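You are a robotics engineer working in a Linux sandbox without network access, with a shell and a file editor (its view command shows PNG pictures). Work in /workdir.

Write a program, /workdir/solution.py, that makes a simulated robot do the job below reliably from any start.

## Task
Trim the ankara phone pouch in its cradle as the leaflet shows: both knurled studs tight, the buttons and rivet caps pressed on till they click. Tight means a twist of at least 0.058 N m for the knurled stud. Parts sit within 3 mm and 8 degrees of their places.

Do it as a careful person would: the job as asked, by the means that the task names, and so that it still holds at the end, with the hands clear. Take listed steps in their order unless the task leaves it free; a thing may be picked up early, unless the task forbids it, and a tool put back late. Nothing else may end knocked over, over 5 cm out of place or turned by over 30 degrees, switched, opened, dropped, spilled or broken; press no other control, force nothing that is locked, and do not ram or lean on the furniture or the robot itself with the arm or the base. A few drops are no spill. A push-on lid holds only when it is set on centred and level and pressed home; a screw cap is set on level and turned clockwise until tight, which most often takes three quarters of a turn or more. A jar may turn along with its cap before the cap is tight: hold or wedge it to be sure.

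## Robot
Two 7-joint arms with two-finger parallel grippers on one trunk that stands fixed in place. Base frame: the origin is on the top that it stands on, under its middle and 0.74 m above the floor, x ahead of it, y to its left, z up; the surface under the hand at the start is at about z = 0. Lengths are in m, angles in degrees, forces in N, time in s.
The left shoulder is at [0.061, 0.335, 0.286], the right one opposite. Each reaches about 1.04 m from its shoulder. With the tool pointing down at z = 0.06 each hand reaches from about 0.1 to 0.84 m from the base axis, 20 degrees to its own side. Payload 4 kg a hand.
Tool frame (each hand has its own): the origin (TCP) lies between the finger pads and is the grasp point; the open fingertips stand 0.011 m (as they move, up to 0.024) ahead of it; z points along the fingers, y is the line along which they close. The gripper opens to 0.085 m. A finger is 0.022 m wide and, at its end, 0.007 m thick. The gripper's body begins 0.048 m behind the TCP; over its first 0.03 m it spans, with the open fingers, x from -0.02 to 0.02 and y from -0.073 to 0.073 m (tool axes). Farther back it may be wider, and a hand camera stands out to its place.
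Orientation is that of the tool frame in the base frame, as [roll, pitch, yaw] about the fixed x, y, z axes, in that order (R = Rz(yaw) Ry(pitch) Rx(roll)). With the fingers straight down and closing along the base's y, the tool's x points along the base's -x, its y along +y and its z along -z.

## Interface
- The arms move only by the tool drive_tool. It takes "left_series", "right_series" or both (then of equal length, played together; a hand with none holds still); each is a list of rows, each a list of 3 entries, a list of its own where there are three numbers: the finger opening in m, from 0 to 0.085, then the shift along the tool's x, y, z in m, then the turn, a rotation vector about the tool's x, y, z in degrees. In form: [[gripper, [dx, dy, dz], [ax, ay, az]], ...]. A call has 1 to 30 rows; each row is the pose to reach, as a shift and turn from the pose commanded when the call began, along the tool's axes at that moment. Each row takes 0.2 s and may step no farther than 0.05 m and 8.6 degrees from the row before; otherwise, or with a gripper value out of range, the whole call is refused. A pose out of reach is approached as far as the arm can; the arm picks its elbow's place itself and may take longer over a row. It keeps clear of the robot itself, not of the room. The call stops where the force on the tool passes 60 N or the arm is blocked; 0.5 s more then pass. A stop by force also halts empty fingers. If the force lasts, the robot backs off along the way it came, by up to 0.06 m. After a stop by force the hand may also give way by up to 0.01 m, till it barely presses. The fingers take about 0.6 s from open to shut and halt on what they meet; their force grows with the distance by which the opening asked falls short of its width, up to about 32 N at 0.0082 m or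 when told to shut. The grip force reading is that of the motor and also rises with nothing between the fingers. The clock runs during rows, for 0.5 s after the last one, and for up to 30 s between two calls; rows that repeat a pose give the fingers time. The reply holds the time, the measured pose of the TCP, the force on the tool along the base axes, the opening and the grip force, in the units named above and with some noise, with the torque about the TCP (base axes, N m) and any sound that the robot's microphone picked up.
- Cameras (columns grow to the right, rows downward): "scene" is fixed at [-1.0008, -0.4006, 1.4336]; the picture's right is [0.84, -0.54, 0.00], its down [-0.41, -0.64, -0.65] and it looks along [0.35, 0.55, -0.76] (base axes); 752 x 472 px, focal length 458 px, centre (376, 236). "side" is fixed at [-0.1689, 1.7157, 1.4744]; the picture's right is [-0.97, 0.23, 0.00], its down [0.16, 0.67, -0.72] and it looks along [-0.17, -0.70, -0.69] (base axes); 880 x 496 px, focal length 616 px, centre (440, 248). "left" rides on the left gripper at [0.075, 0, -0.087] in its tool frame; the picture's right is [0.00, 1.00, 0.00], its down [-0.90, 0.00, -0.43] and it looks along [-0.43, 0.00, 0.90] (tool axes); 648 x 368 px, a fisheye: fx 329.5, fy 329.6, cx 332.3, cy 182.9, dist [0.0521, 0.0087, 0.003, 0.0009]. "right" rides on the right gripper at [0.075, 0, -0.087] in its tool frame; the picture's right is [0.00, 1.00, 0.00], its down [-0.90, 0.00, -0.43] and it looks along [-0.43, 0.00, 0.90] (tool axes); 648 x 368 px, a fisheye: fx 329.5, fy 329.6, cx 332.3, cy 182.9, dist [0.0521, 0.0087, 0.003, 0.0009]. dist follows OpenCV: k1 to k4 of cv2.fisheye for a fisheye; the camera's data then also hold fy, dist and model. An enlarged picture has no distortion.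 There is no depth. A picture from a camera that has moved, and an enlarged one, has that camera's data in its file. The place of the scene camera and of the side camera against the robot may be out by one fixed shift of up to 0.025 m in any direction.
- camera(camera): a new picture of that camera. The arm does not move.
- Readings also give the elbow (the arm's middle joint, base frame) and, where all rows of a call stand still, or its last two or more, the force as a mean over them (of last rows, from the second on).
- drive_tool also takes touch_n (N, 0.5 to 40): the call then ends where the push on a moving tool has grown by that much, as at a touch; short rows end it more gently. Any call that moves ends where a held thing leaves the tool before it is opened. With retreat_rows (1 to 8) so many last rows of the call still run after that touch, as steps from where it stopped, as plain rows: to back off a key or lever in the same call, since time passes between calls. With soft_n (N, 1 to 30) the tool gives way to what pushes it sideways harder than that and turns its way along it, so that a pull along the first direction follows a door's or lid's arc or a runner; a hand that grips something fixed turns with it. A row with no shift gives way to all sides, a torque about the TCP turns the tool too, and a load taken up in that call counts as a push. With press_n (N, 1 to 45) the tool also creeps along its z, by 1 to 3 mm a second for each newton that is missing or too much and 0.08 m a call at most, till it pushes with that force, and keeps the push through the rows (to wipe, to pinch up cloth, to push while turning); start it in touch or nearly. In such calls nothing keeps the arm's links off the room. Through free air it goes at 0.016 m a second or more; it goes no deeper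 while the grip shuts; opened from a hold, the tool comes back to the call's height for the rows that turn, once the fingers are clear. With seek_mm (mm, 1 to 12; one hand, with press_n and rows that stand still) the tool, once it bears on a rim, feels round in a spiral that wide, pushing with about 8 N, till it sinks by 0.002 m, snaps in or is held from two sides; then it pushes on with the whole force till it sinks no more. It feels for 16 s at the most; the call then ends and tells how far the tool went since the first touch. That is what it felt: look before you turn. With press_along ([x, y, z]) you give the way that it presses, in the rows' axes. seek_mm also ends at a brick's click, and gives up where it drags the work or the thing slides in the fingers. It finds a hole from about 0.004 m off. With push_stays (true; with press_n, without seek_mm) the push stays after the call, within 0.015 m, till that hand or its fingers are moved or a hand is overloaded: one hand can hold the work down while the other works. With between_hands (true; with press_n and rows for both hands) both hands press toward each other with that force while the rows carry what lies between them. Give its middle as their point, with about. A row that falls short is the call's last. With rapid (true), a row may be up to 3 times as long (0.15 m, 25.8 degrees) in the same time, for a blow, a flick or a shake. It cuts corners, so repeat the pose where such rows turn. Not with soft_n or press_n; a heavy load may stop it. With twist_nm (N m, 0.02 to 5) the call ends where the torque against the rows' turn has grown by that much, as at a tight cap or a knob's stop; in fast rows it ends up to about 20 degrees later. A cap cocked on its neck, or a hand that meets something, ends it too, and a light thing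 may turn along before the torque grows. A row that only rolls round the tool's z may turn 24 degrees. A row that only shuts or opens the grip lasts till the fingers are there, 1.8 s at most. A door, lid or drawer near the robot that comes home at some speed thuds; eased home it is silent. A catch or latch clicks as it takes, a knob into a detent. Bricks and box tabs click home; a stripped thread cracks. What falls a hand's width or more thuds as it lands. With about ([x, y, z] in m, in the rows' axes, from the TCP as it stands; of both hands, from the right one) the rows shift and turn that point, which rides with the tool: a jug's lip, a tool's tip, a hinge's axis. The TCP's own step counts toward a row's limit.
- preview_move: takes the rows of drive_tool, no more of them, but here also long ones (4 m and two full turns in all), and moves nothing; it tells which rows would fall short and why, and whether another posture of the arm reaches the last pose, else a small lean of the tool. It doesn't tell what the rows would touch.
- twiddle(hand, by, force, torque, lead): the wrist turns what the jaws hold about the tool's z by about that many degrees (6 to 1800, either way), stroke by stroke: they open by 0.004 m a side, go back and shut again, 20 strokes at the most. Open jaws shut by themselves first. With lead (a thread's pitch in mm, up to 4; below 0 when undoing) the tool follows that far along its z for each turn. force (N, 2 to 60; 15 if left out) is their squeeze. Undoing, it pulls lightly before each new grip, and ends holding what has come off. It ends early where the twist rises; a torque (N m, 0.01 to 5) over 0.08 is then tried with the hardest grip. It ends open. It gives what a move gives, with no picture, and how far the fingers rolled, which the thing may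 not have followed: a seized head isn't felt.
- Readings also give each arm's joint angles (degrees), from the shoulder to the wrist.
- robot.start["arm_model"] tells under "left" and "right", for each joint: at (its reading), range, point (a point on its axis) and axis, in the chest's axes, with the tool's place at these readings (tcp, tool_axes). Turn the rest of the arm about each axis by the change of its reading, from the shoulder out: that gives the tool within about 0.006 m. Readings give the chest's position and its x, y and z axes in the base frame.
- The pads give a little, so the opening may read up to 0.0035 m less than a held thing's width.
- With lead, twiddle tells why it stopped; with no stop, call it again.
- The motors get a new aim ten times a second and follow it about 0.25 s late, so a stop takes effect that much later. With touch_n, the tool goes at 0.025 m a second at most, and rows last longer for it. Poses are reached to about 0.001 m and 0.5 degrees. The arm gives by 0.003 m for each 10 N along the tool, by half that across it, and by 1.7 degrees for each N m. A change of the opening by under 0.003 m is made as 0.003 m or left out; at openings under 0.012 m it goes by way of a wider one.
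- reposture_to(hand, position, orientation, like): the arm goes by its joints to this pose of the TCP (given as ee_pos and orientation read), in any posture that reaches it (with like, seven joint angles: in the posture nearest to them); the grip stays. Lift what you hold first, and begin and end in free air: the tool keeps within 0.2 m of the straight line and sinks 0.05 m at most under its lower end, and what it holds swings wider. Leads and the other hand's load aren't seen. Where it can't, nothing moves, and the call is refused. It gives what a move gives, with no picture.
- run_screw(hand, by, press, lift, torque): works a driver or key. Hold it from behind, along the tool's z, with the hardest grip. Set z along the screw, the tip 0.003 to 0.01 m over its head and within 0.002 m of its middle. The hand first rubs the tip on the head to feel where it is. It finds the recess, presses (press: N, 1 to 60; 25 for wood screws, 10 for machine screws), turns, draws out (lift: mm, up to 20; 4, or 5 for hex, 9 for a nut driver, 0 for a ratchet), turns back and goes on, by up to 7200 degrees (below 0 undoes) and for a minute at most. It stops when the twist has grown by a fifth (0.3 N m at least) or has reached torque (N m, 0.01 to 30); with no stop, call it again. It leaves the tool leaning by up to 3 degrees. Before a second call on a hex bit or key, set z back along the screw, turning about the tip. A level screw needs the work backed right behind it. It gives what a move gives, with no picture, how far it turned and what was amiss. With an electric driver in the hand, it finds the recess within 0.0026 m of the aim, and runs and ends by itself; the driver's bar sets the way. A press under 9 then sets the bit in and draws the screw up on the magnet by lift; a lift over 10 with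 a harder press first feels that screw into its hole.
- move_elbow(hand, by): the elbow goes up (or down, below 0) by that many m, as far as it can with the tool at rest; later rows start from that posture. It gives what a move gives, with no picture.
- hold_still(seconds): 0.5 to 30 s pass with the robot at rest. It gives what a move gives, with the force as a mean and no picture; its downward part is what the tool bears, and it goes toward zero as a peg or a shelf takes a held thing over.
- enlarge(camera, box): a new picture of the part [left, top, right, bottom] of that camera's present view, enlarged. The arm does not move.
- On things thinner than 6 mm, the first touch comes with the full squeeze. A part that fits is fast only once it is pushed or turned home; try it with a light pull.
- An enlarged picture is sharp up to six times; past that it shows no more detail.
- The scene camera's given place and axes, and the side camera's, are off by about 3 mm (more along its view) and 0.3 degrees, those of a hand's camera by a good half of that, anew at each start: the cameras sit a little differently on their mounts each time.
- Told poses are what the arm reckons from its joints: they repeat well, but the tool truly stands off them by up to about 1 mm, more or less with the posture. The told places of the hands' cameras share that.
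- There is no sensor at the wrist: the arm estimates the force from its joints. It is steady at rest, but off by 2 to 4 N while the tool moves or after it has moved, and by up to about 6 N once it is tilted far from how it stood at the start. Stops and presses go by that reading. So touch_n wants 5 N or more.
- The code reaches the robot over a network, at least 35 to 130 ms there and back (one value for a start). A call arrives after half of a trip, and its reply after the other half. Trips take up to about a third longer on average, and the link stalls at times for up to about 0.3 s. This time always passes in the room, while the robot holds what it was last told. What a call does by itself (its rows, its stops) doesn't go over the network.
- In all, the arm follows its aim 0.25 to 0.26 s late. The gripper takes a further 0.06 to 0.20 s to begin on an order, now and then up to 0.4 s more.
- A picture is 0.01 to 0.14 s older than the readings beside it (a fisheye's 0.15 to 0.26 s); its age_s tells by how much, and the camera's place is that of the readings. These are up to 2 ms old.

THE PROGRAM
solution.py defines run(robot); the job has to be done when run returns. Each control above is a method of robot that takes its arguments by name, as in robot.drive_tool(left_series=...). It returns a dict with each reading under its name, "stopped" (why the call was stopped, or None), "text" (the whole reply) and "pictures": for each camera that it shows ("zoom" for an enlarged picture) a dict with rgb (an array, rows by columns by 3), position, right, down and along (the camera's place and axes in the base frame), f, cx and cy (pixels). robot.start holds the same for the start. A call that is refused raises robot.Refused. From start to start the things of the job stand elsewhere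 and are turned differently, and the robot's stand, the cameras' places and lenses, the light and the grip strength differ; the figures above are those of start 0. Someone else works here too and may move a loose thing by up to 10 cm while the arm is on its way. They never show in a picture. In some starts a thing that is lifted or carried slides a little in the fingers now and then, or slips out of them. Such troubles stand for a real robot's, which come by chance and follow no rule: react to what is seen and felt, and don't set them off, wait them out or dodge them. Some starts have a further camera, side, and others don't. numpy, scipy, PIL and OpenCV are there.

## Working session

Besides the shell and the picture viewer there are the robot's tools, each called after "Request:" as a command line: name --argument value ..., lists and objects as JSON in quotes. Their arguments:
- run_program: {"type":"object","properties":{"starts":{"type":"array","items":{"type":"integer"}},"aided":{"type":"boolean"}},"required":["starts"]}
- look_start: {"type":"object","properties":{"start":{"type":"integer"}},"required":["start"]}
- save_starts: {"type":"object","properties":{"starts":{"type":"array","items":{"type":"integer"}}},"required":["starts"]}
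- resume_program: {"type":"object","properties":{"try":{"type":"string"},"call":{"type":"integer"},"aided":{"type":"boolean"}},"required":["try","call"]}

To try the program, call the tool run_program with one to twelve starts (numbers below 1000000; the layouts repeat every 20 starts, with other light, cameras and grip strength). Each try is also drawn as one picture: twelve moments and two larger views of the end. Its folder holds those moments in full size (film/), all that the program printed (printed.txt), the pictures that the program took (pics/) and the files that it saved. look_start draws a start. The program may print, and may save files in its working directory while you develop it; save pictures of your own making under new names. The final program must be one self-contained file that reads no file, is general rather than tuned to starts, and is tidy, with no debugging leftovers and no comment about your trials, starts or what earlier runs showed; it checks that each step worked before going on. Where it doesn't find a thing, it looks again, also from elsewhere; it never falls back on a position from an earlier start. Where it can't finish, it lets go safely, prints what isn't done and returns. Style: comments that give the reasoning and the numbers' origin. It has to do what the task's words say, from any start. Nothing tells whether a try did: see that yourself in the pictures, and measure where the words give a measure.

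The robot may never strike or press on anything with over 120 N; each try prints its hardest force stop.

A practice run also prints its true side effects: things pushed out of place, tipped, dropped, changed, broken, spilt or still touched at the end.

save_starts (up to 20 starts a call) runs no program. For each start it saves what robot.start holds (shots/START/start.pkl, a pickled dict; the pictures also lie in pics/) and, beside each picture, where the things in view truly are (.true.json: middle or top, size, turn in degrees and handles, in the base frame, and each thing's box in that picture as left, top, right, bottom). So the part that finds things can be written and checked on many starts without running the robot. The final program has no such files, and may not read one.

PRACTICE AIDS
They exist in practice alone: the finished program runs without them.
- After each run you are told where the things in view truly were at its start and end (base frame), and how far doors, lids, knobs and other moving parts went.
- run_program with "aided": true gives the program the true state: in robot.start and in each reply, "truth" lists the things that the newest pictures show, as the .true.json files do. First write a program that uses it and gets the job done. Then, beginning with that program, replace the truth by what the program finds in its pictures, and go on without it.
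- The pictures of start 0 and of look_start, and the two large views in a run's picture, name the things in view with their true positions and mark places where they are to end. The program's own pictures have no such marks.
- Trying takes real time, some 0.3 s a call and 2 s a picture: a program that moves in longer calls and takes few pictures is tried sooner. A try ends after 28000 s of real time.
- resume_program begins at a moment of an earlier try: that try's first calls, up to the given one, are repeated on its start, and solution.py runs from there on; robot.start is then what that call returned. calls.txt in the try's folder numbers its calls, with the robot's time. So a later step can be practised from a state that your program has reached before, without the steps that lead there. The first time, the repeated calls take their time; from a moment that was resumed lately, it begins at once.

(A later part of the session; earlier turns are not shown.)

```bash
cd /workdir; ls dev dev/src; wc -l dev/src/*
```

```text
dev:
ba.py
base.py
build.sh
collect.py
dd.py
ds.py
ed.py
fail.sh
mont.py
mounts.pkl
pins.py
pn.py
proto.py
rp.py
sheet.py
sol.py
src
src_v1
src_v2
src_v3
src_v4
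src_v5
t_close.py
t_dims.py
t_dims2.py
t_drop.py
t_false.py
t_loc.py
t_meas.py
t_pouch.py
t_sits.py
t_survey.py
t_survey2.py
td.sh
trace.py
x003.npy
x_drag.py
x_drops.py
x_sink.py

dev/src:
00_head.py
10_parts.py
20_view.py
25_find.py
30_pouch.py
40_hand.py
50_plan.py
60_job.py
   82 dev/src/00_head.py
  114 dev/src/10_parts.py
   97 dev/src/20_view.py
  318 dev/src/25_find.py
  152 dev/src/30_pouch.py
  262 dev/src/40_hand.py
  239 dev/src/50_plan.py
  520 dev/src/60_job.py
 1784 total
```

```bash
cd /workdir; cat dev/src/50_plan.py dev/src/60_job.py
```

```text
# ---------------------------------------------------------------------------- planning

@dataclass
class Block:
    """An obstacle: a box that stands on the table under a pose."""
    pose: Pose
    half: tuple
    top: float

    def distance(self, points):
        beyond = np.c_[abs(self.pose.local(points)[:, :2]) - self.half, points[:, 2] - self.top]
        return np.linalg.norm(np.maximum(beyond, 0), axis=1) + np.minimum(beyond.max(1), 0)

    def gap_to(self, point):
        """How far beside the box a point is, seen from above."""
        return self.distance(np.array([[*point[:2], -1.0]]))[0]


def block_of(kind, pose):
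    points = Pose.level(*pose.at, pose.yaw).local(pose.place(kind.cloud))
    return Block(Pose.level(*pose.at, pose.yaw), tuple(abs(points[:, :2]).max(0)),
                 pose.at[2] + points[:, 2].max())


def fixture_blocks(pouch):
    """The board, the pouch, the six blocks of its cradle and its pins."""
    boxes = [(0, 40, 320, 130, 9), (0, 0, 90, 50, 27)]
    boxes += [(x, y, 20, 4.5, 23) for x in (54, -54) for y in (55, -55)]
    boxes += [(x, 0, 4.5, 30, 23) for x in (95, -95)]
    boxes += [(x, y, 2, 2, 27 + h) for x, y, h in PIN_PLACES + [(53, 35, 13), (53, -35, 13)]]
    return [Block(pouch @ Pose.level(x * MM, y * MM, 0), (hx * MM, hy * MM), top * MM)
            for x, y, hx, hy, top in boxes]


def gripper_points(gap):
    """Points on the outside of the fingers, and on the body, wrist and camera, in tool axes."""
    tip, inner = fingertip(gap), gap / 2
    fingers = [(x, side * (inner + out * MM), tip - back * MM)
               for back, outs, half in ((0, (0, 3.5, 7), 11), (4, (0, 7), 11), (4, (10,), 6),
                                        (10, (0, 7), 11), (10, (13,), 6), (22, (0, 8, 16), 11))
               for out in outs for x in np.linspace(-half, half, 5) * MM for side in (-1, 1)]
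    body = [(x, y, z) for x in (-0.02, 0.02) for y, z in ((-0.073, -0.048), (0.073, -0.048),
                                                          (-inner - 0.025, tip - 0.04),
                                                          (inner + 0.025, tip - 0.04))]
    wrist = [point for z in (-85, -130, -200, -310) for point in circle(50, z, count=8)]
    camera = [(x, y, z) for x, z in ((0.07, -0.072), (0.105, -0.09)) for y in (-0.03, 0.03)]
    return np.array(fingers), np.array(body + wrist + camera)


class Leaflet:
    """The leaflet's easel behind the board: 0.42 m wide, leaning back by 27 degrees."""

    def __init__(self, views, pouch):
        # Its foot is the line beyond the board where white card begins behind red-brown wood.
        step = 3 * MM
        points = grid(Pose.level(pouch.at[0] + 0.24, pouch.at[1], TABLE_Z), 0.065, 0.45, step)
        plans = [view.plan(points) for view in views]
        total = sum((rgb + 6.0) * shown[..., None] for rgb, shown in plans) + [1.3, 1.0, 1.0]
        wood = np.clip(np.log(total[..., 0] / total[..., 1]), 0, 0.4).astype(np.float32)
        best = -np.inf
        for yaw in range(-12, 13):
            x, y, _ = np.moveaxis(grid(Pose.level(0, 0, 0, -yaw), 0.06, 0.24, step), -1, 0)
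            card = (abs(x - 0.006) < 0.006) & (abs(y) < 0.21)
            beside = (abs(x) < 0.012) & (abs(y) < 0.235) & ~card
            score = cv2.filter2D(wood, -1, beside / beside.sum() - card / card.sum(),
                                 borderType=cv2.BORDER_REPLICATE)
            if score.max() > best:
                best = score.max()
                self.foot = Pose(points[np.unravel_index(score.argmax(), score.shape)], turn(Z, yaw))

    def distance(self, points):
        x, y, z = self.foot.local(points).T
        slope = math.radians(27)
        return np.max([z * math.sin(slope) - x * math.cos(slope), abs(y) - 0.215, z - 0.27], axis=0)


def clearance(stance, gap, blocks, leaflet):
    """The least room that the gripper has from things, in m (below 0: it hits)."""
    fingers, body = (stance.pose.place(points) for points in gripper_points(gap))
    room = min(leaflet.distance(fingers).min(), leaflet.distance(body).min() - 8 * MM,
               body[:, 2].min() - 0.015)
    for block in blocks:
        if block.top > fingers[:, 2].min() and block.gap_to(stance.at) < 0.09:
            room = min(room, block.distance(fingers).min())
        if block.top > body[:, 2].min() - 0.01:
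            # The body's points are few, so each stands for all within 30 mm round it.
            over = body[block.distance(body * [1, 1, 0] - Z) < 0.03, 2]
            room = min(room, over.min(initial=1.0) - block.top - 3 * MM)
    return room


MARGIN = 4 * MM                    # between each open finger and the part


def on_stand(kind, pose):
    return abs(underside(kind, pose) - STAND_Z) < 0.1 * MM


def grip_line(kind, pose):
    """The yaw at which the fingers close on a part rightly, and its period.

    Straps are held across, the tab by its ends and the band across: only so do the fingers
    find room between the parts that are on the pouch by then.  A round part that lies aslant
    is held across its axis, so that leaning the hand rights it.
    """
    if kind.flat:
        x, y, _ = pose.axes[:, 1 if kind is STRAP else 0]
        return math.degrees(math.atan2(-x, y)), 180
    x, y, _ = pose.axes[:, 2]
    return (math.degrees(math.atan2(y, x)), 180) if math.hypot(x, y) > 0.2 else (pose.yaw, 15)


def grip_yaws(kind, pose, hand):
    first, step = grip_line(kind, pose)
    yaws = hand.easy_yaw + wrap(first - hand.easy_yaw, step) + step * np.arange(-12, 13)
    return [float(yaw) for yaw in yaws if abs(yaw - hand.easy_yaw) < 150]


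def grip_width(kind, pose):
    return float(np.ptp(pose.place(kind.cloud) @ turn(Z, grip_line(kind, pose)[0]) @ Y))


def grip_stance(kind, pose, yaw, lean, aside):
    """Where the tool stands to hold a part, by aside off the fingers' middle, and how much
    less deep than wished the fingers then reach down its sides."""
    axes = attitude(yaw, lean)
    # The straps' D-rings are wider than the leather: hold the leather 3 mm away from them.
    middle = pose.place(kind.middle - (3 * MM * X if kind is STRAP else 0.0)) + aside * axes[:, 0]
    # The fingertips go down to the part's underside (a stud's knurl begins 3 mm up), but
    # their lower corner, 11 mm off the middle, stays 1.2 mm over what lies beneath.  Beside a
    # stand it may reach 3 mm under the part, which then still comes onto its pins.
    width = grip_width(kind, pose)
    wished = kind.middle[2] - 2 * MM * (kind is STUD) + abs(axes[:, 1] @ pose.axes[:, 2]) * width / 2
    floor = underside(kind, pose) - 4.2 * MM * on_stand(kind, pose)
    depth = min(wished, (floor + 1.2 * MM + 11 * MM * abs(axes[2, 0]) - middle[2]) / axes[2, 2])
    return Stance(middle + axes[:, 2] * (depth - fingertip(width)), yaw, lean), depth


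def facing(point, yaw, lean, distance):
    """The stance that has a point in the middle of the picture, this far ahead of the TCP."""
    ahead = [0.075 - 0.478 * (distance + 0.087), 0.0, distance]
    return Stance(point - attitude(yaw, lean) @ ahead, yaw, lean)


@dataclass
class Plan:
    cost: float
    hand: Hand
    pick: Stance
    aside: float
    drop: Stance = None
    to_seat: bool = False


class Planner:
    """Weighs the ways to take a part from where it lies to its seat, or to a free spot.

    Costs count about one for each mm of room that is missing or each 4 degrees of lean.
    """

    HOVER = 0.04       # of the fingertips over the board, before a part is laid down

    def __init__(self, kind, pose, pouch, blocks, leaflet, failures):
        self.kind, self.pose, self.pouch = kind, pose, pouch
        self.blocks, self.leaflet, self.failures = blocks, leaflet, failures
        self.gap = grip_width(kind, pose) + 2 * MARGIN

    def cost(self, hand, stance, wanted):
        if not all(hand.comfortable(s) for s in (stance, stance.shifted(0.07 * Z))):
            return math.inf
        short = max(0.0, wanted - clearance(stance, self.gap, self.blocks, self.leaflet)) / MM
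        again = sum(hand is other and stance.near(failed, 0.015, 20) for other, failed in self.failures)
        return short + 0.3 * short ** 2 + ((stance.yaw - hand.easy_yaw) / 130) ** 4 + 6 * again

    def picks(self, hand, lean, aside):
        for yaw in grip_yaws(self.kind, self.pose, hand):
            stance, depth = grip_stance(self.kind, self.pose, yaw, lean, aside)
            if depth > 0.5 * MM:
                shallow = max(0.0, 0.4 * self.kind.middle[2] - depth) / MM
                cost = self.cost(hand, stance, 5 * MM) + abs(aside) / (3 * MM) + shallow
                if cost < 40:
                    yield Plan(cost, hand, stance, aside)

    def to_seat(self, hands, place):
        """Plans with room for the fingers at both ends, as upright as the arm can do it."""
        kind, target, plans = self.kind, place.on(self.pouch), []
        for lean, hand, aside in itertools.product((0, 6, -6, 12, -12, 18, -18, 25, -25), hands,
                                                   (0.0,) if kind.flat else (0.0, 4 * MM, -4 * MM)):
            leaning = (abs(lean) + 2 * (lean < 0)) / 4
            if plans and leaning > min(plan.cost for plan in plans) + 4:
                break
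            ends = {}
            for plan in self.picks(hand, lean, aside):
                held = plan.pick.pose.inverse() @ self.pose
                for yaw in grip_yaws(kind, target, hand):
                    # Straps and the tab have a right way round.
                    if kind in (STRAP, TAB) and (attitude(yaw, lean) @ held.axes)[:, 0] @ target.axes[:, 0] < 0:
                        continue
                    drop = Stance(target.at - attitude(yaw, lean) @ held.at, yaw, lean)
                    if yaw not in ends or kind.flat:
                        ends[yaw] = self.cost(hand, drop.shifted(max(place.loose, 1.5) * MM * Z), 3 * MM)
                    plans.append(replace(plan, drop=drop, to_seat=True, cost=plan.cost + leaning
                                         + ends[yaw] + abs(yaw - plan.pick.yaw) / 300))
        return plans

    def free_spots(self, hand, lean):
        """(cost, stance) over the empty strip of board beyond the pouch, best first."""
        spots = []
        for along in (-0.06, 0.0, 0.06, -0.13, 0.13):
            spot = np.array([*self.pouch.place([along, 0.112, 0.0])[:2], BOARD_Z + 0.012])
            room = min(block.gap_to(spot) for block in self.blocks if block.top > BOARD_Z + MM)
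            crowded = max(0.0, 0.02 + norm(self.kind.size) / 2 - room) / (3 * MM)
            for yaw in hand.easy_yaw + np.arange(-135, 136, 30):
                stance = Stance(spot - attitude(yaw, lean)[:, 2] * fingertip(self.gap), yaw, lean)
                spots.append((crowded + self.cost(hand, stance, 8 * MM),
                              stance.shifted((self.HOVER - 0.012) * Z)))
        return sorted(spots, key=lambda spot: spot[0])

    def to_free_spot(self, hands):
        """Plans that lay a part down as near upright as a change of lean brings it.  The board
        allows about 85 degrees at a time, so a part that is upside down goes by its side."""
        kind, plans = self.kind, []
        asides = (0.0,) if kind.flat else np.array([0, 3, -3, 6, -6]) * MM
        for hand in hands:
            spots = {lean: self.free_spots(hand, lean)[:6:2] for lean in range(-30, 61, 15)}
            for lean, aside in itertools.product((0, 10, -10, 20, -20, 30, -30, 45), asides):
                for plan in self.picks(hand, lean, aside):
                    held = plan.pick.pose.inverse() @ self.pose
                    for end_lean, ends in spots.items():
                        axes = attitude(0.0, end_lean)
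                        tilt = Pose(held.at, axes @ held.axes).tilt
                        corner = axes[2, 2] * fingertip(self.gap) - 11 * MM * abs(axes[2, 0])
                        fall = max(0.0, (held.place(kind.cloud) @ axes[2]).min() - corner)
                        cost = (plan.cost + (abs(lean) + abs(end_lean)) / 30 + fall / (3 * MM)
                                + tilt / 5 + abs(wrap(tilt, 90)) / 5)
                        plans += [replace(plan, cost=cost + more, drop=drop) for more, drop in ends]
        return plans


# --------------------------------------------------------------------------------- job

class Job:
    CARRY_Z = 0.09     # of the TCP: a held part then clears a stud on its post by 15 mm
    TRIES = 8          # for each step

    def __init__(self, robot):
        self.robot = robot
        self.right, self.left = Hand(robot, "right"), Hand(robot, "left")
        self.hands = self.right, self.left
        self.pouch = self.leaflet = None
        self.loose = {}        # kind -> likely poses of loose parts, best first
        self.stands = []       # blocks for the stands that have been emptied
        self.done = []         # places whose part is on and fastened
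        self.failures = []     # (hand, stance) at which a grip or a placing went wrong
        self.attempt = 0       # at the present step; later ones look from elsewhere
        self.heard = 0         # clicks before the present step
        self.astray = False    # its part looked to be on its pin, but did not feel so

    # ---- getting about

    def route(self, start, goal):
        """Waypoints to a goal, over the parts.  The camera stands out 0.1 m, so the wrist turns
        only in a lane between the robot's trunk and the leaflet, and nearly upright."""
        if start.near(goal, 0.075, 10):
            top = max(start.at[2], goal.at[2])
            return [start.raised(top), goal.raised(top), goal]
        far = self.leaflet.foot.at[0] - 0.135 if self.leaflet else 0.38
        ends = [s.raised(max(s.at[2], self.CARRY_Z)) for s in (start, goal)]
        lane = [Stance(np.array([np.clip(s.at[0], 0.22, far), *s.at[1:]]), s.yaw,
                       float(np.clip(s.lean, -22, 22))) for s in ends]
        return [ends[0], *lane, ends[1], goal]

    def travel(self, hand, goal, step=0.04, rest=2):
        self.clear_way_for(hand)
        hand.move(*self.route(hand.stance, goal), step=step, rest=rest)

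    def park(self, hand):
        """Takes a hand up and out to its own side."""
        goal = Stance(np.array([0.35, -0.3 if hand is self.right else 0.62, 0.3]), hand.easy_yaw + 40)
        try:
            if not hand.stance.near(goal, 0.02, 10):
                hand.move(*self.route(hand.stance, goal))
        except Trouble:
            # Going by the joints may dip by 0.05 m, so it has to begin well over the parts.
            if hand.tool.at[2] < self.CARRY_Z + 0.05:
                hand.move(hand.stance.raised(self.CARRY_Z + 0.07))
            hand.unwind(goal)
        if hand.contorted:
            hand.unwind(goal)

    def clear_way_for(self, hand):
        self.park(self.left if hand is self.right else self.right)

    def in_reach(self, hand, *stances):
        """Whether a hand can travel to these stances in turn, once the other has made way."""
< truncated lines 298-465 >
...seat(self.hands, place) if pose.tilt < 0.01 else []
        if min((plan.cost for plan in plans), default=math.inf) > 12:
            plans += [replace(plan, cost=plan.cost + 12) for plan in planner.to_free_spot(self.hands)]
        plans = sorted((plan for plan in plans if plan.cost < 100), key=lambda plan: plan.cost)
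        # Plans are tried in bands of like cost, hand by hand, since the other hand has to make
        # way for each trial.  Those of a band are much alike, so only some are tried.
        for _, band in itertools.groupby(plans, lambda plan: (plan.cost - plans[0].cost) // 5):
            band = list(band)
            for hand in dict.fromkeys(plan.hand for plan in band):
                own = [plan for plan in band if plan.hand is hand]
                for plan in own[:3] + own[3::max(1, len(own) // 8)]:
                    if self.in_reach(hand, plan.pick, plan.drop):
                        return plan
        raise Trouble(f"there is no room to grip the {place.kind.name}")

    def grip(self, plan, kind, pose):
        """Grips a part and measures how it lies in the fingers."""
        hand, width = plan.hand, grip_width(kind, pose)
        hand.gap = width + 2 * MARGIN
        height = pose.place(kind.cloud)[:, 2].max() - underside(kind, pose) + 8 * MM
        self.travel(hand, plan.pick.shifted(height * Z), rest=3)
        seen = self.refit(hand, kind, pose, 4.5 * MM)
        if not seen:
            raise Trouble(f"the {kind.name} is no longer where it was")
        stance, _ = grip_stance(kind, seen, plan.pick.yaw + wrap(seen.yaw - pose.yaw), plan.pick.lean,
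                                plan.aside)
        hand.move(stance.shifted(height * Z))
        hand.settle(stance.at + height * Z, tolerance=0.7 * MM)
        touched = hand.sink(height, step=3 * MM, force=8)
        if touched and hand.tool.at[2] > stance.at[2] + 1.5 * MM:
            raise Trouble(f"the fingers met something beside the {kind.name}")
        if kind.flat and not on_stand(kind, pose):
            # There are only 4 mm to take hold of, so the fingertips feel for the ground.
            hand.sink(5 * MM, step=0.8 * MM)
            hand.back_off(fingertip(width) - fingertip(hand.gap))
        elif not touched:
            hand.settle(stance.at, tolerance=0.5 * MM)
        # 5 mm short of the width squeezes with about 27 N, which marks none of the parts.
        hand.set_gap(width - 5 * MM)
        # The closing fingers centre the part between them.
        held = hand.tool.inverse() @ seen
        held.at[1] -= held.place(kind.middle)[1]
        hand.load = Load(kind, held, width)
        hand.check_hold()
        seen = plan.to_seat and self.refit(hand, kind, hand.tool @ held, 2.5 * MM)
        if seen:
            # So if it is seen off their middle, it is the camera's mount that is still out.
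            seen = hand.tool.inverse() @ seen
            error = seen.place(kind.middle)[1] * Y
            hand.mount = hand.mount.shifted(-error)
            hand.load.held = held if kind.metal else seen.shifted(-error)
        if on_stand(kind, pose):
            self.stands.append(Block(pose, tuple(0.33 * kind.size[:2]), STAND_Z + 5 * MM * kind.snaps))
        hand.lift(0.012, step=0.004)

    def lay_down(self, hand, stance):
        """Lays the held part on the board under a stance."""
        kind = hand.load.kind
        self.travel(hand, stance, step=0.025)
        hand.sink(Planner.HOVER + 5 * MM, step=2 * MM)
        hand.back_off(MM)
        self.loose.setdefault(kind, []).insert(0, Pose((hand.tool @ hand.load.held).place(kind.middle)))
        hand.let_go()

    # ---- setting it on its pins

    def clicked(self):
        return self.right.clicks + self.left.clicks > self.heard

    def lower(self, hand, place, goal):
        """Lowers the held part onto a goal; tells whether the pins went into its holes."""
        def height():
            return ((hand.tool @ hand.load.held).at[2] - goal[2]) / MM

        hand.settle(goal + (max(place.pins) + 0.5) * MM * Z, hand.load.held.at)
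        # A hole's rim may catch on a pin's taper.  Each new light push then draws it on further.
        for _ in range(5):
            before = height()
            hand.sink((before - place.loose + 1) * MM)
            hand.check_hold()
            # Leaning fingers meet the cloth before the part does.
            if height() < place.loose + 1.2 or hand.lowest < goal[2] + 1.5 * MM or self.clicked():
                return True
            if before - height() < 0.25:
                break
        # A part that missed stands on the tips.  One that has them well inside slides on alone.
        return height() < min(place.pins) - 1.6

    def set_down(self, hand, place, drop):
        """Carries the held part to its place, and lets it go on its pins."""
        kind, gripped = place.kind, hand.load.held
        hover = (max(place.pins) + 4) * MM * Z
        self.travel(hand, drop.shifted(hover), step=0.025, rest=3)
        # A hole takes a pin's tip that is up to 1.6 mm off; after two misses the aim feels round.
        for trial, off in enumerate(1.3 * MM * np.array([0 * X, 0 * X, X, -X, Y, -Y])):
            hand.check_hold()
            self.relocate(hand, place.on(self.pouch.pose).at)
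            # Only a new picture tells if the part has slid in the fingers.  But it misleads if the
            # part slid down, and on metal that mirrors the pads, so it is believed by turns.
            seen = trial % 2 == kind.metal and self.refit(hand, kind, hand.tool @ gripped, 2.5 * MM)
            hand.load.held = hand.tool.inverse() @ seen if seen else gripped
            part, target = hand.tool @ hand.load.held, place.on(self.pouch.pose)
            goal = target.at + turn(Z, hand.stance.yaw) @ off
            askew = wrap(target.yaw - part.yaw, 180) if kind.flat else 0.0
            hand.move(Stance(hand.stance.at + goal + hover - part.at, hand.stance.yaw + askew,
                             hand.stance.lean))
            if self.lower(hand, place, goal):
                hand.let_go()
                self.astray = False
                return
            hand.back_off((goal + hover - (hand.tool @ hand.load.held).at)[2])
        raise Trouble(f"the {kind.name} does not go onto its pin")

    def bring(self, place):
        """Gets a loose part onto its pins; gives the hand that did, or None if it was on them."""
        kind = place.kind
        for _ in range(6):
            pose = self.find(kind)
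            # A stud is left on its post in any case: its thread may have taken.
            if place.holds(self.pouch.pose, pose) and not (self.astray and kind.snaps):
                return None
            plan = self.plan(place, pose)
            try:
                self.grip(plan, kind, pose)
                if plan.to_seat:
                    self.set_down(plan.hand, place, plan.drop)
                    return plan.hand
                self.lay_down(plan.hand, plan.drop)
            except Trouble:
                self.failures.append((plan.hand, plan.hand.stance))
                raise
        raise Trouble(f"the {kind.name} does not come to lie upright")

    # ---- fastening

    def over_seat(self, place, hand):
        """Brings a hand straight over a seat, free to turn; this hand if it can."""
        above = place.on(self.pouch.pose).at * [1, 1, 0] + (POUCH_Z + 0.085) * Z
        for hand in dict.fromkeys((hand, *self.hands)):
            yaws = [hand.stance.yaw, *(hand.easy_yaw + np.array([0, -60, 60]))]
            for yaw in np.roll(yaws, -self.attempt):
                low = Stance(above - 0.06 * Z, yaw)
                if (all(hand.comfortable(Stance(low.at, yaw + more)) for more in (-60, 60))
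                        and self.in_reach(hand, Stance(above, yaw), low)):
                    hand.gap = hand.OPEN
                    self.travel(hand, Stance(above, yaw), rest=3)
                    self.relocate(hand, place.on(self.pouch.pose).at)
                    return hand
        raise Trouble(f"no hand reaches straight down on the {place.kind.name}")

    def sits(self, hand, place):
        """Whether a picture from over its seat shows a part on its pins."""
        # A stud may be anywhere along its thread, so it is looked for half way.
        target = place.on(self.pouch.pose).shifted(min(place.loose, 2.2) * MM * Z)
        view = hand.look(target.place(place.kind.middle), 0.55 * place.kind.size.max() + 8 * MM)
        return self.clicked() or (not self.astray and lies_at(view, place.kind, target))

    def feel_top(self, hand, place):
        """Sets the shut fingertips on a round part; gives its height above its seat in mm."""
        home = place.on(self.pouch.pose).at + (place.kind.size[2] + fingertip(0.0)) * Z
        above = (place.loose + 7) * MM
        hand.set_gap(0.0)
        hand.move(Stance(home + (above + 2 * MM) * Z, hand.stance.yaw), step=0.02)
        hand.settle(home + above * Z, tolerance=0.9 * MM)
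        hand.sink(above + 3 * MM)
        return (hand.tool.at[2] - home[2]) / MM

    def press_home(self, hand, place):
        """Presses a button or cap with the shut fingertips until it clicks.  The grip alone
        could not: a part slides in it at about 27 N."""
        for force in (25, 45, 45):
            if not self.clicked():
                hand.push(force, 1.4)
        if not self.clicked():
            self.astray = True
            raise Trouble(f"the {place.kind.name} does not click")

    def screw_home(self, hand, place):
        """Runs a stud down its post and tightens it."""
        width = STUD.size[0]
        # At 5 mm over the strap the fingertips hold the knurl all the way down, and they pass
        # over the strap's own pin and D-ring.
        axis = place.on(self.pouch.pose).at + (5 * MM + fingertip(width)) * Z
        hand.back_off(5 * MM)
        hand.set_gap(width + 2 * MARGIN)
        hand.settle(axis + 0.015 * Z)
        if hand.sink(0.015, step=3 * MM, force=8):
            raise Trouble("the fingers met something beside the stud")
        # The thread's 4.4 mm at a pitch of 0.7 mm are 2300 degrees.  The twist asked for is about
        # twice the 0.058 N m that count as tight, and it has to come up twice running.
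        yaw, stops = hand.stance.yaw, 0
        for _ in range(8):
            hand.settle(axis)
            hand.set_gap(width - 3.5 * MM)
            stopped = hand.twiddle(by=720, force=20, torque=0.11, lead=0.7)
            hand.set_gap(width + 1.5 * MARGIN)
            hand.move(Stance(hand.stance.at, yaw))
            stops = stops + 1 if "rose to the torque" in str(stopped) else 0
            if stops == 2:
                hand.back_off(0.02)
                if self.feel_top(hand, place) < place.loose / 2:
                    return
                break
        raise Trouble("the stud does not come down tight")

    def fasten(self, hand, place):
        """Feels that a round part is on its pin, and screws or presses it home."""
        # A bare pin is 2.7 mm or more lower, and a part that leans on it 3 mm or more higher.
        # The touch is good to about 1 mm, and is doubted more with each try.
        height, slack = self.feel_top(hand, place), 0.15 * self.attempt
        if not self.clicked() and not -1.5 - slack < height < place.loose + 1.8 + slack:
            self.astray = True
            raise Trouble(f"the {place.kind.name} does not feel to be on its pin")
        (self.screw_home if place.kind is STUD else self.press_home)(hand, place)
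        hand.back_off(0.02)

    def study_band(self, hand, place):
        """Learns the band's dots, from where enough of the print shows beside it."""
        point = self.pouch.pose.place([-25 * MM, 0, 0])
        for yaw in hand.easy_yaw + np.array([45, -45]):
            stances = self.vantage(hand, point, [yaw, yaw - 30, yaw + 30], 0.11)
            if stances:
                self.travel(hand, stances[0], rest=4)
                view = hand.look(point, 0.08)
                if self.pouch.locate(view):
                    self.pouch.learn_patch(view, place)

    # ---- the whole

    def free_hands(self):
        """After a mishap: lays down what is still held, and takes both hands up and away."""
        for hand in sorted(self.hands, key=lambda hand: hand.tool.at[2]):
            if hand.holds_load() and not self.clicked():
                hand.back_off(0.02)
                planner = self.planner(hand.load.kind, hand.tool @ hand.load.held)
                for _, stance in planner.free_spots(hand, hand.stance.lean)[:20]:
                    if self.in_reach(hand, stance):
                        self.lay_down(hand, stance)
                        break
            if hand.load or hand.tool.at[2] < self.CARRY_Z:
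                hand.let_go()
            self.park(hand)

    def prepare(self):
        if not self.attempt:
            self.survey()
        for hand in (self.left, self.right):
            self.calibrate(hand)

    def fit(self, place):
        """One step of the leaflet."""
        kind = place.kind
        # After a mishap the part may well sit on its pins: it was let go, or slipped, over them.
        hand = self.attempt and self.over_seat(place, self.right)
        if not (hand and self.sits(hand, place)):
            if self.attempt:
                self.loose[kind].insert(0, Pose(place.on(self.pouch.pose).place(kind.middle)))
            carrier = self.bring(place)
            hand = self.over_seat(place, carrier if carrier and kind is not STUD else self.right)
            if carrier and not self.sits(hand, place):
                raise Trouble(f"the {kind.name} is not on its pin")
        if kind is BAND:
            self.study_band(hand, place)
        elif not kind.flat and not self.clicked():
            self.fasten(hand, place)
        self.done.append(place)

    def persist(self, step, *arguments):
        """Does a step; after a mishap it takes stock of the table and tries again."""
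        self.heard, self.failures, self.astray = self.right.clicks + self.left.clicks, [], False
        for self.attempt in range(self.TRIES):
            try:
                if self.attempt:
                    self.free_hands()
                    self.survey()
                return step(*arguments)
            except (Trouble, self.robot.Refused) as trouble:
                print(f"Mishap: {trouble}")
        raise Trouble("the step keeps failing")

    def trim(self):
        self.persist(self.prepare)
        for place in LEAFLET_STEPS:
            self.persist(self.fit, place)


def run(robot):
    job = Job(robot)
    for step in (job.trim, job.free_hands):
        try:
            step()
        except (Trouble, robot.Refused) as trouble:
            print(f"Giving up: {trouble}")
    missing = [place.kind.name for place in LEAFLET_STEPS if place not in job.done]
    print("Not done: " + ", ".join(missing) if missing else "The pouch is trimmed.")
```

```bash
cd /workdir; sed -n 55,232p dev/src/60_job.py
```

```text
        self.park(self.left if hand is self.right else self.right)

    def in_reach(self, hand, *stances):
        """Whether a hand can travel to these stances in turn, once the other has made way."""
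        if not all(hand.comfortable(stance) for stance in stances):
            return False
        self.clear_way_for(hand)
        legs = zip((hand.stance, *stances), stances)
        return hand.reaches([point for leg in legs for point in self.route(*leg)])

    def vantage(self, hand, point, yaws, distance, sidestep=0.0):
        """A stance in reach, as upright as may be, from which a hand sees a point, and one
        beside it."""
        for lean, yaw, side in itertools.product((0, 10, -10, 20, -20), yaws, {sidestep, -sidestep}):
            stance = facing(point, yaw, lean, distance)
            pair = stance.shifted(side * stance.pose.axes[:, 1]), stance
            if (all(clearance(s, hand.OPEN, [], self.leaflet) > 0.015 for s in pair)
                    and self.in_reach(hand, *pair)):
                return pair
        return None

    # ---- looking round

    def overview(self, hand, x, y, leans):
        """Wide pictures from 0.3 m up, steep and slanting, each also enlarged in two halves."""
        views = []
        at = np.array([x, y, 0.3]) + [(0, 0, 0), (-0.04, 0.05, 0), (0.02, -0.05, 0)][self.attempt % 3]
        for lean in leans:
            stance = Stance(at, 0.0 if hand is self.right else -15.0, lean)
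            if self.in_reach(hand, stance):
                hand.gap = hand.OPEN
                self.travel(hand, stance)
                views += [hand.picture(), hand.enlarge([40, 0, 340, 230]),
                          hand.enlarge([324, 0, 624, 230])]
        return views

    def find_pouch(self):
        """Finds the pouch in wide pictures, and gives them."""
        views = []
        for y in (0.08, -0.15, 0.2):
            views += self.overview(self.right, 0.33, y, (22, -8))
            pose = spot_pouch([view for view in views if view.dist is not None])
            if pose:
                self.pouch = self.pouch or Pouch(pose)
                # If it has not been moved, the pose from close by is the better one.
                if norm(pose.at - self.pouch.pose.at) > 6 * MM or abs(wrap(pose.yaw - self.pouch.pose.yaw)) > 3:
                    self.pouch.pose, self.stands = pose, []
                return views
        raise Trouble("the pouch is not to be seen")

    def plain(self, views, kind):
        """Views without what is known to look like a kind of part: the print, mounted parts."""
        if kind.colour == "navy":
            views = [self.pouch.without_print(view) for view in views]
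        for place in self.done:
            if place.kind.colour == kind.colour or (kind, place.kind) == (CAP, WHITE):
                views = [v.painted(v.cover(place.kind, place.on(self.pouch.pose))) for v in views]
        return views

    def survey(self):
        """Looks over the table within reach and lists where the parts still wanted seem to be."""
        views = self.find_pouch()
        x, y = self.pouch.pose.at[:2]
        views += self.overview(self.right, x + 0.03, y - 0.31, (-8, 22))
        views += self.overview(self.left, x + 0.06, max(y + 0.33, 0.5), (22, 0))
        self.leaflet = self.leaflet or Leaflet([v for v in views if v.dist is not None], self.pouch.pose)
        # Large parts come first and claim their ground: a corner of the band looks like a strap.
        claimed, plain, self.loose = [], {}, {}
        for kind in sorted(filter(self.wanted, KINDS), key=lambda kind: -kind.size.prod()):
            if kind.colour not in plain:
                plain[kind.colour] = self.plain(views, kind)
            # A level of 11 mm cuts a stud on the table or on the board; the rest lie higher.
            level = Pose.level(x + 0.06, y - 0.06, 11 * MM if kind is STUD else 21 * MM)
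            points = grid(level, 0.3, 0.48, 3 * MM if kind.flat else 1.5 * MM)
            poses = [pose for _, pose in candidates(plain[kind.colour], kind, points, 14)
                     if self.is_free(kind, pose.at, claimed)]
            # Of two like parts the one nearer the pouch goes first, for it may be in the way.
            likely = sorted(poses[:self.wanted(kind)], key=lambda p: norm(p.at - self.pouch.pose.at))
            self.loose[kind] = likely + poses[len(likely):5]
            claimed += [(kind, pose) for pose in likely]

    def wanted(self, kind):
        return sum(place.kind is kind and place not in self.done for place in LEAFLET_STEPS)

    def is_free(self, kind, point, claimed):
        """Rules out the leaflet's own pictures, and parts of this colour that are known."""
        x, y, _ = self.leaflet.foot.local(point)
        return not (x > -4 * MM and abs(y) < 0.225 + 0.3 * x) and not any(
            other.colour == kind.colour and block_of(other, pose).gap_to(point) < 4 * MM
            for other, pose in claimed)

    def calibrate(self, hand):
        """Corrects a hand camera's mount on the bare pins, and learns the pouch's print."""
        views, poses = [], []
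        hand.gap = hand.OPEN
        middle = self.pouch.pose.place([9 * MM, 0, 0])
        for distance in (0.12, 0.14):
            for yaw in (0, -90, -180) if hand is self.right else (-90, -180, -270):
                stances = self.vantage(hand, middle, [yaw, yaw - 30, yaw + 30], distance)
                if stances:
                    self.travel(hand, stances[0], rest=4)
                    view = hand.look(middle, 0.09)
                    share, pose = fit_pins(view, self.pouch.pose)
                    if share > SEEN:
                        views.append(view)
                        poses.append(pose)
            if len(views) >= 3:
                mount, pose, misfit = solve_mount(views, poses)
                if misfit < 0.5 * MM:
                    hand.mount, self.pouch.pose = mount, pose
                    for view in views:
                        self.pouch.learn(view, fit_outline([view], PINS, pose, SLIDE + RISE + SPIN)[1])
                    return
        raise Trouble(f"the {hand.side} camera does not make out the pins")

    def relocate(self, hand, point):
        """Finds the pouch anew round a point, in the frame of this hand as it stands."""
        if not (self.pouch.locate(hand.look(point, 0.06))
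                or self.pouch.locate(hand.look((point + self.pouch.pose.at) / 2, 0.09), 20 * MM)):
            raise Trouble("the pouch's print is not recognised")

    def inspect(self, kind, point):
        """A part's pose from two close pictures 60 mm apart, or None if it is not there."""
        yaws = np.roll([0, 45, -45, 90, -90, 135, -135], -3 * self.attempt)
        for hand in sorted(self.hands, key=lambda hand: abs(norm(point - hand.shoulder) - 0.45)):
            stances = self.vantage(hand, point, hand.easy_yaw + yaws, 0.09, 0.06)
            if stances:
                hand.gap, views = hand.OPEN, []
                for stance in stances:
                    self.travel(hand, stance, rest=3)
                    views.append(hand.look(point, 0.022 + 0.55 * kind.size.max()))
                if block_of(CLOTH, self.pouch.pose).gap_to(point) < 0:
                    self.pouch.locate(hand.look(point, 0.07))
                return measure(views, self.plain(views, kind), kind, point)
        return None

    def find(self, kind):
        """The pose of a loose part."""
        while self.loose.get(kind):
            pose = self.inspect(kind, self.loose[kind].pop(0).at)
            if pose:
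                self.loose[kind] = [other for other in self.loose[kind]
                                    if norm((other.at - pose.at)[:2]) > 0.012]
                return pose
        raise Trouble(f"no loose {kind.name} is to be seen")

    def refit(self, hand, kind, pose, reach):
        """A part's pose in a new picture, from a good guess; None if it is not there."""
        view = hand.look(pose.place(kind.middle), 0.55 * kind.size.max() + reach + 3 * MM)
        spin = SPIN if kind.flat else []
        tries = [slide_outline([view], kind, pose.nudged(np.r_[np.zeros(5), off]), reach)
                 for off in ((-3, -1.5, 0, 1.5, 3) if spin else (0,))]
        share, pose = fit_outline([view], kind, max(tries, key=lambda t: t[0])[1], SLIDE + spin)
        return pose if share > 0.7 * SEEN else None

    # ---- taking a part

    def planner(self, kind, pose):
        """A planner that knows the fixture, the mounted parts and the other loose ones."""
        blocks = fixture_blocks(self.pouch.pose) + self.stands
        blocks += [block_of(place.kind, place.on(self.pouch.pose)) for place in self.done]
        for other, poses in self.loose.items():
            blocks += [block_of(other, guess.shifted(-4 * MM * Z))
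                       for guess in poses[:self.wanted(other) - (other is kind)]
                       if norm((guess.at - pose.place(kind.middle))[:2]) > 12 * MM]
        return Planner(kind, pose, self.pouch.pose, blocks, self.leaflet, self.failures)

    def plan(self, place, pose):
        """The best plan in reach.  A part that does not lie square and upright, or leaves the
        fingers too little room, is first laid down on a free spot."""
        planner = self.planner(place.kind, pose)
        plans = planner.to_seat(self.hands, place) if pose.tilt < 0.01 else []
        if min((plan.cost for plan in plans), default=math.inf) > 12:
            plans += [replace(plan, cost=plan.cost + 12) for plan in planner.to_free_spot(self.hands)]
        plans = sorted((plan for plan in plans if plan.cost < 100), key=lambda plan: plan.cost)
        # Plans are tried in bands of like cost, hand by hand, since the other hand has to make
        # way for each trial.  Those of a band are much alike, so only some are tried.
        for _, band in itertools.groupby(plans, lambda plan: (plan.cost - plans[0].cost) // 5):
```

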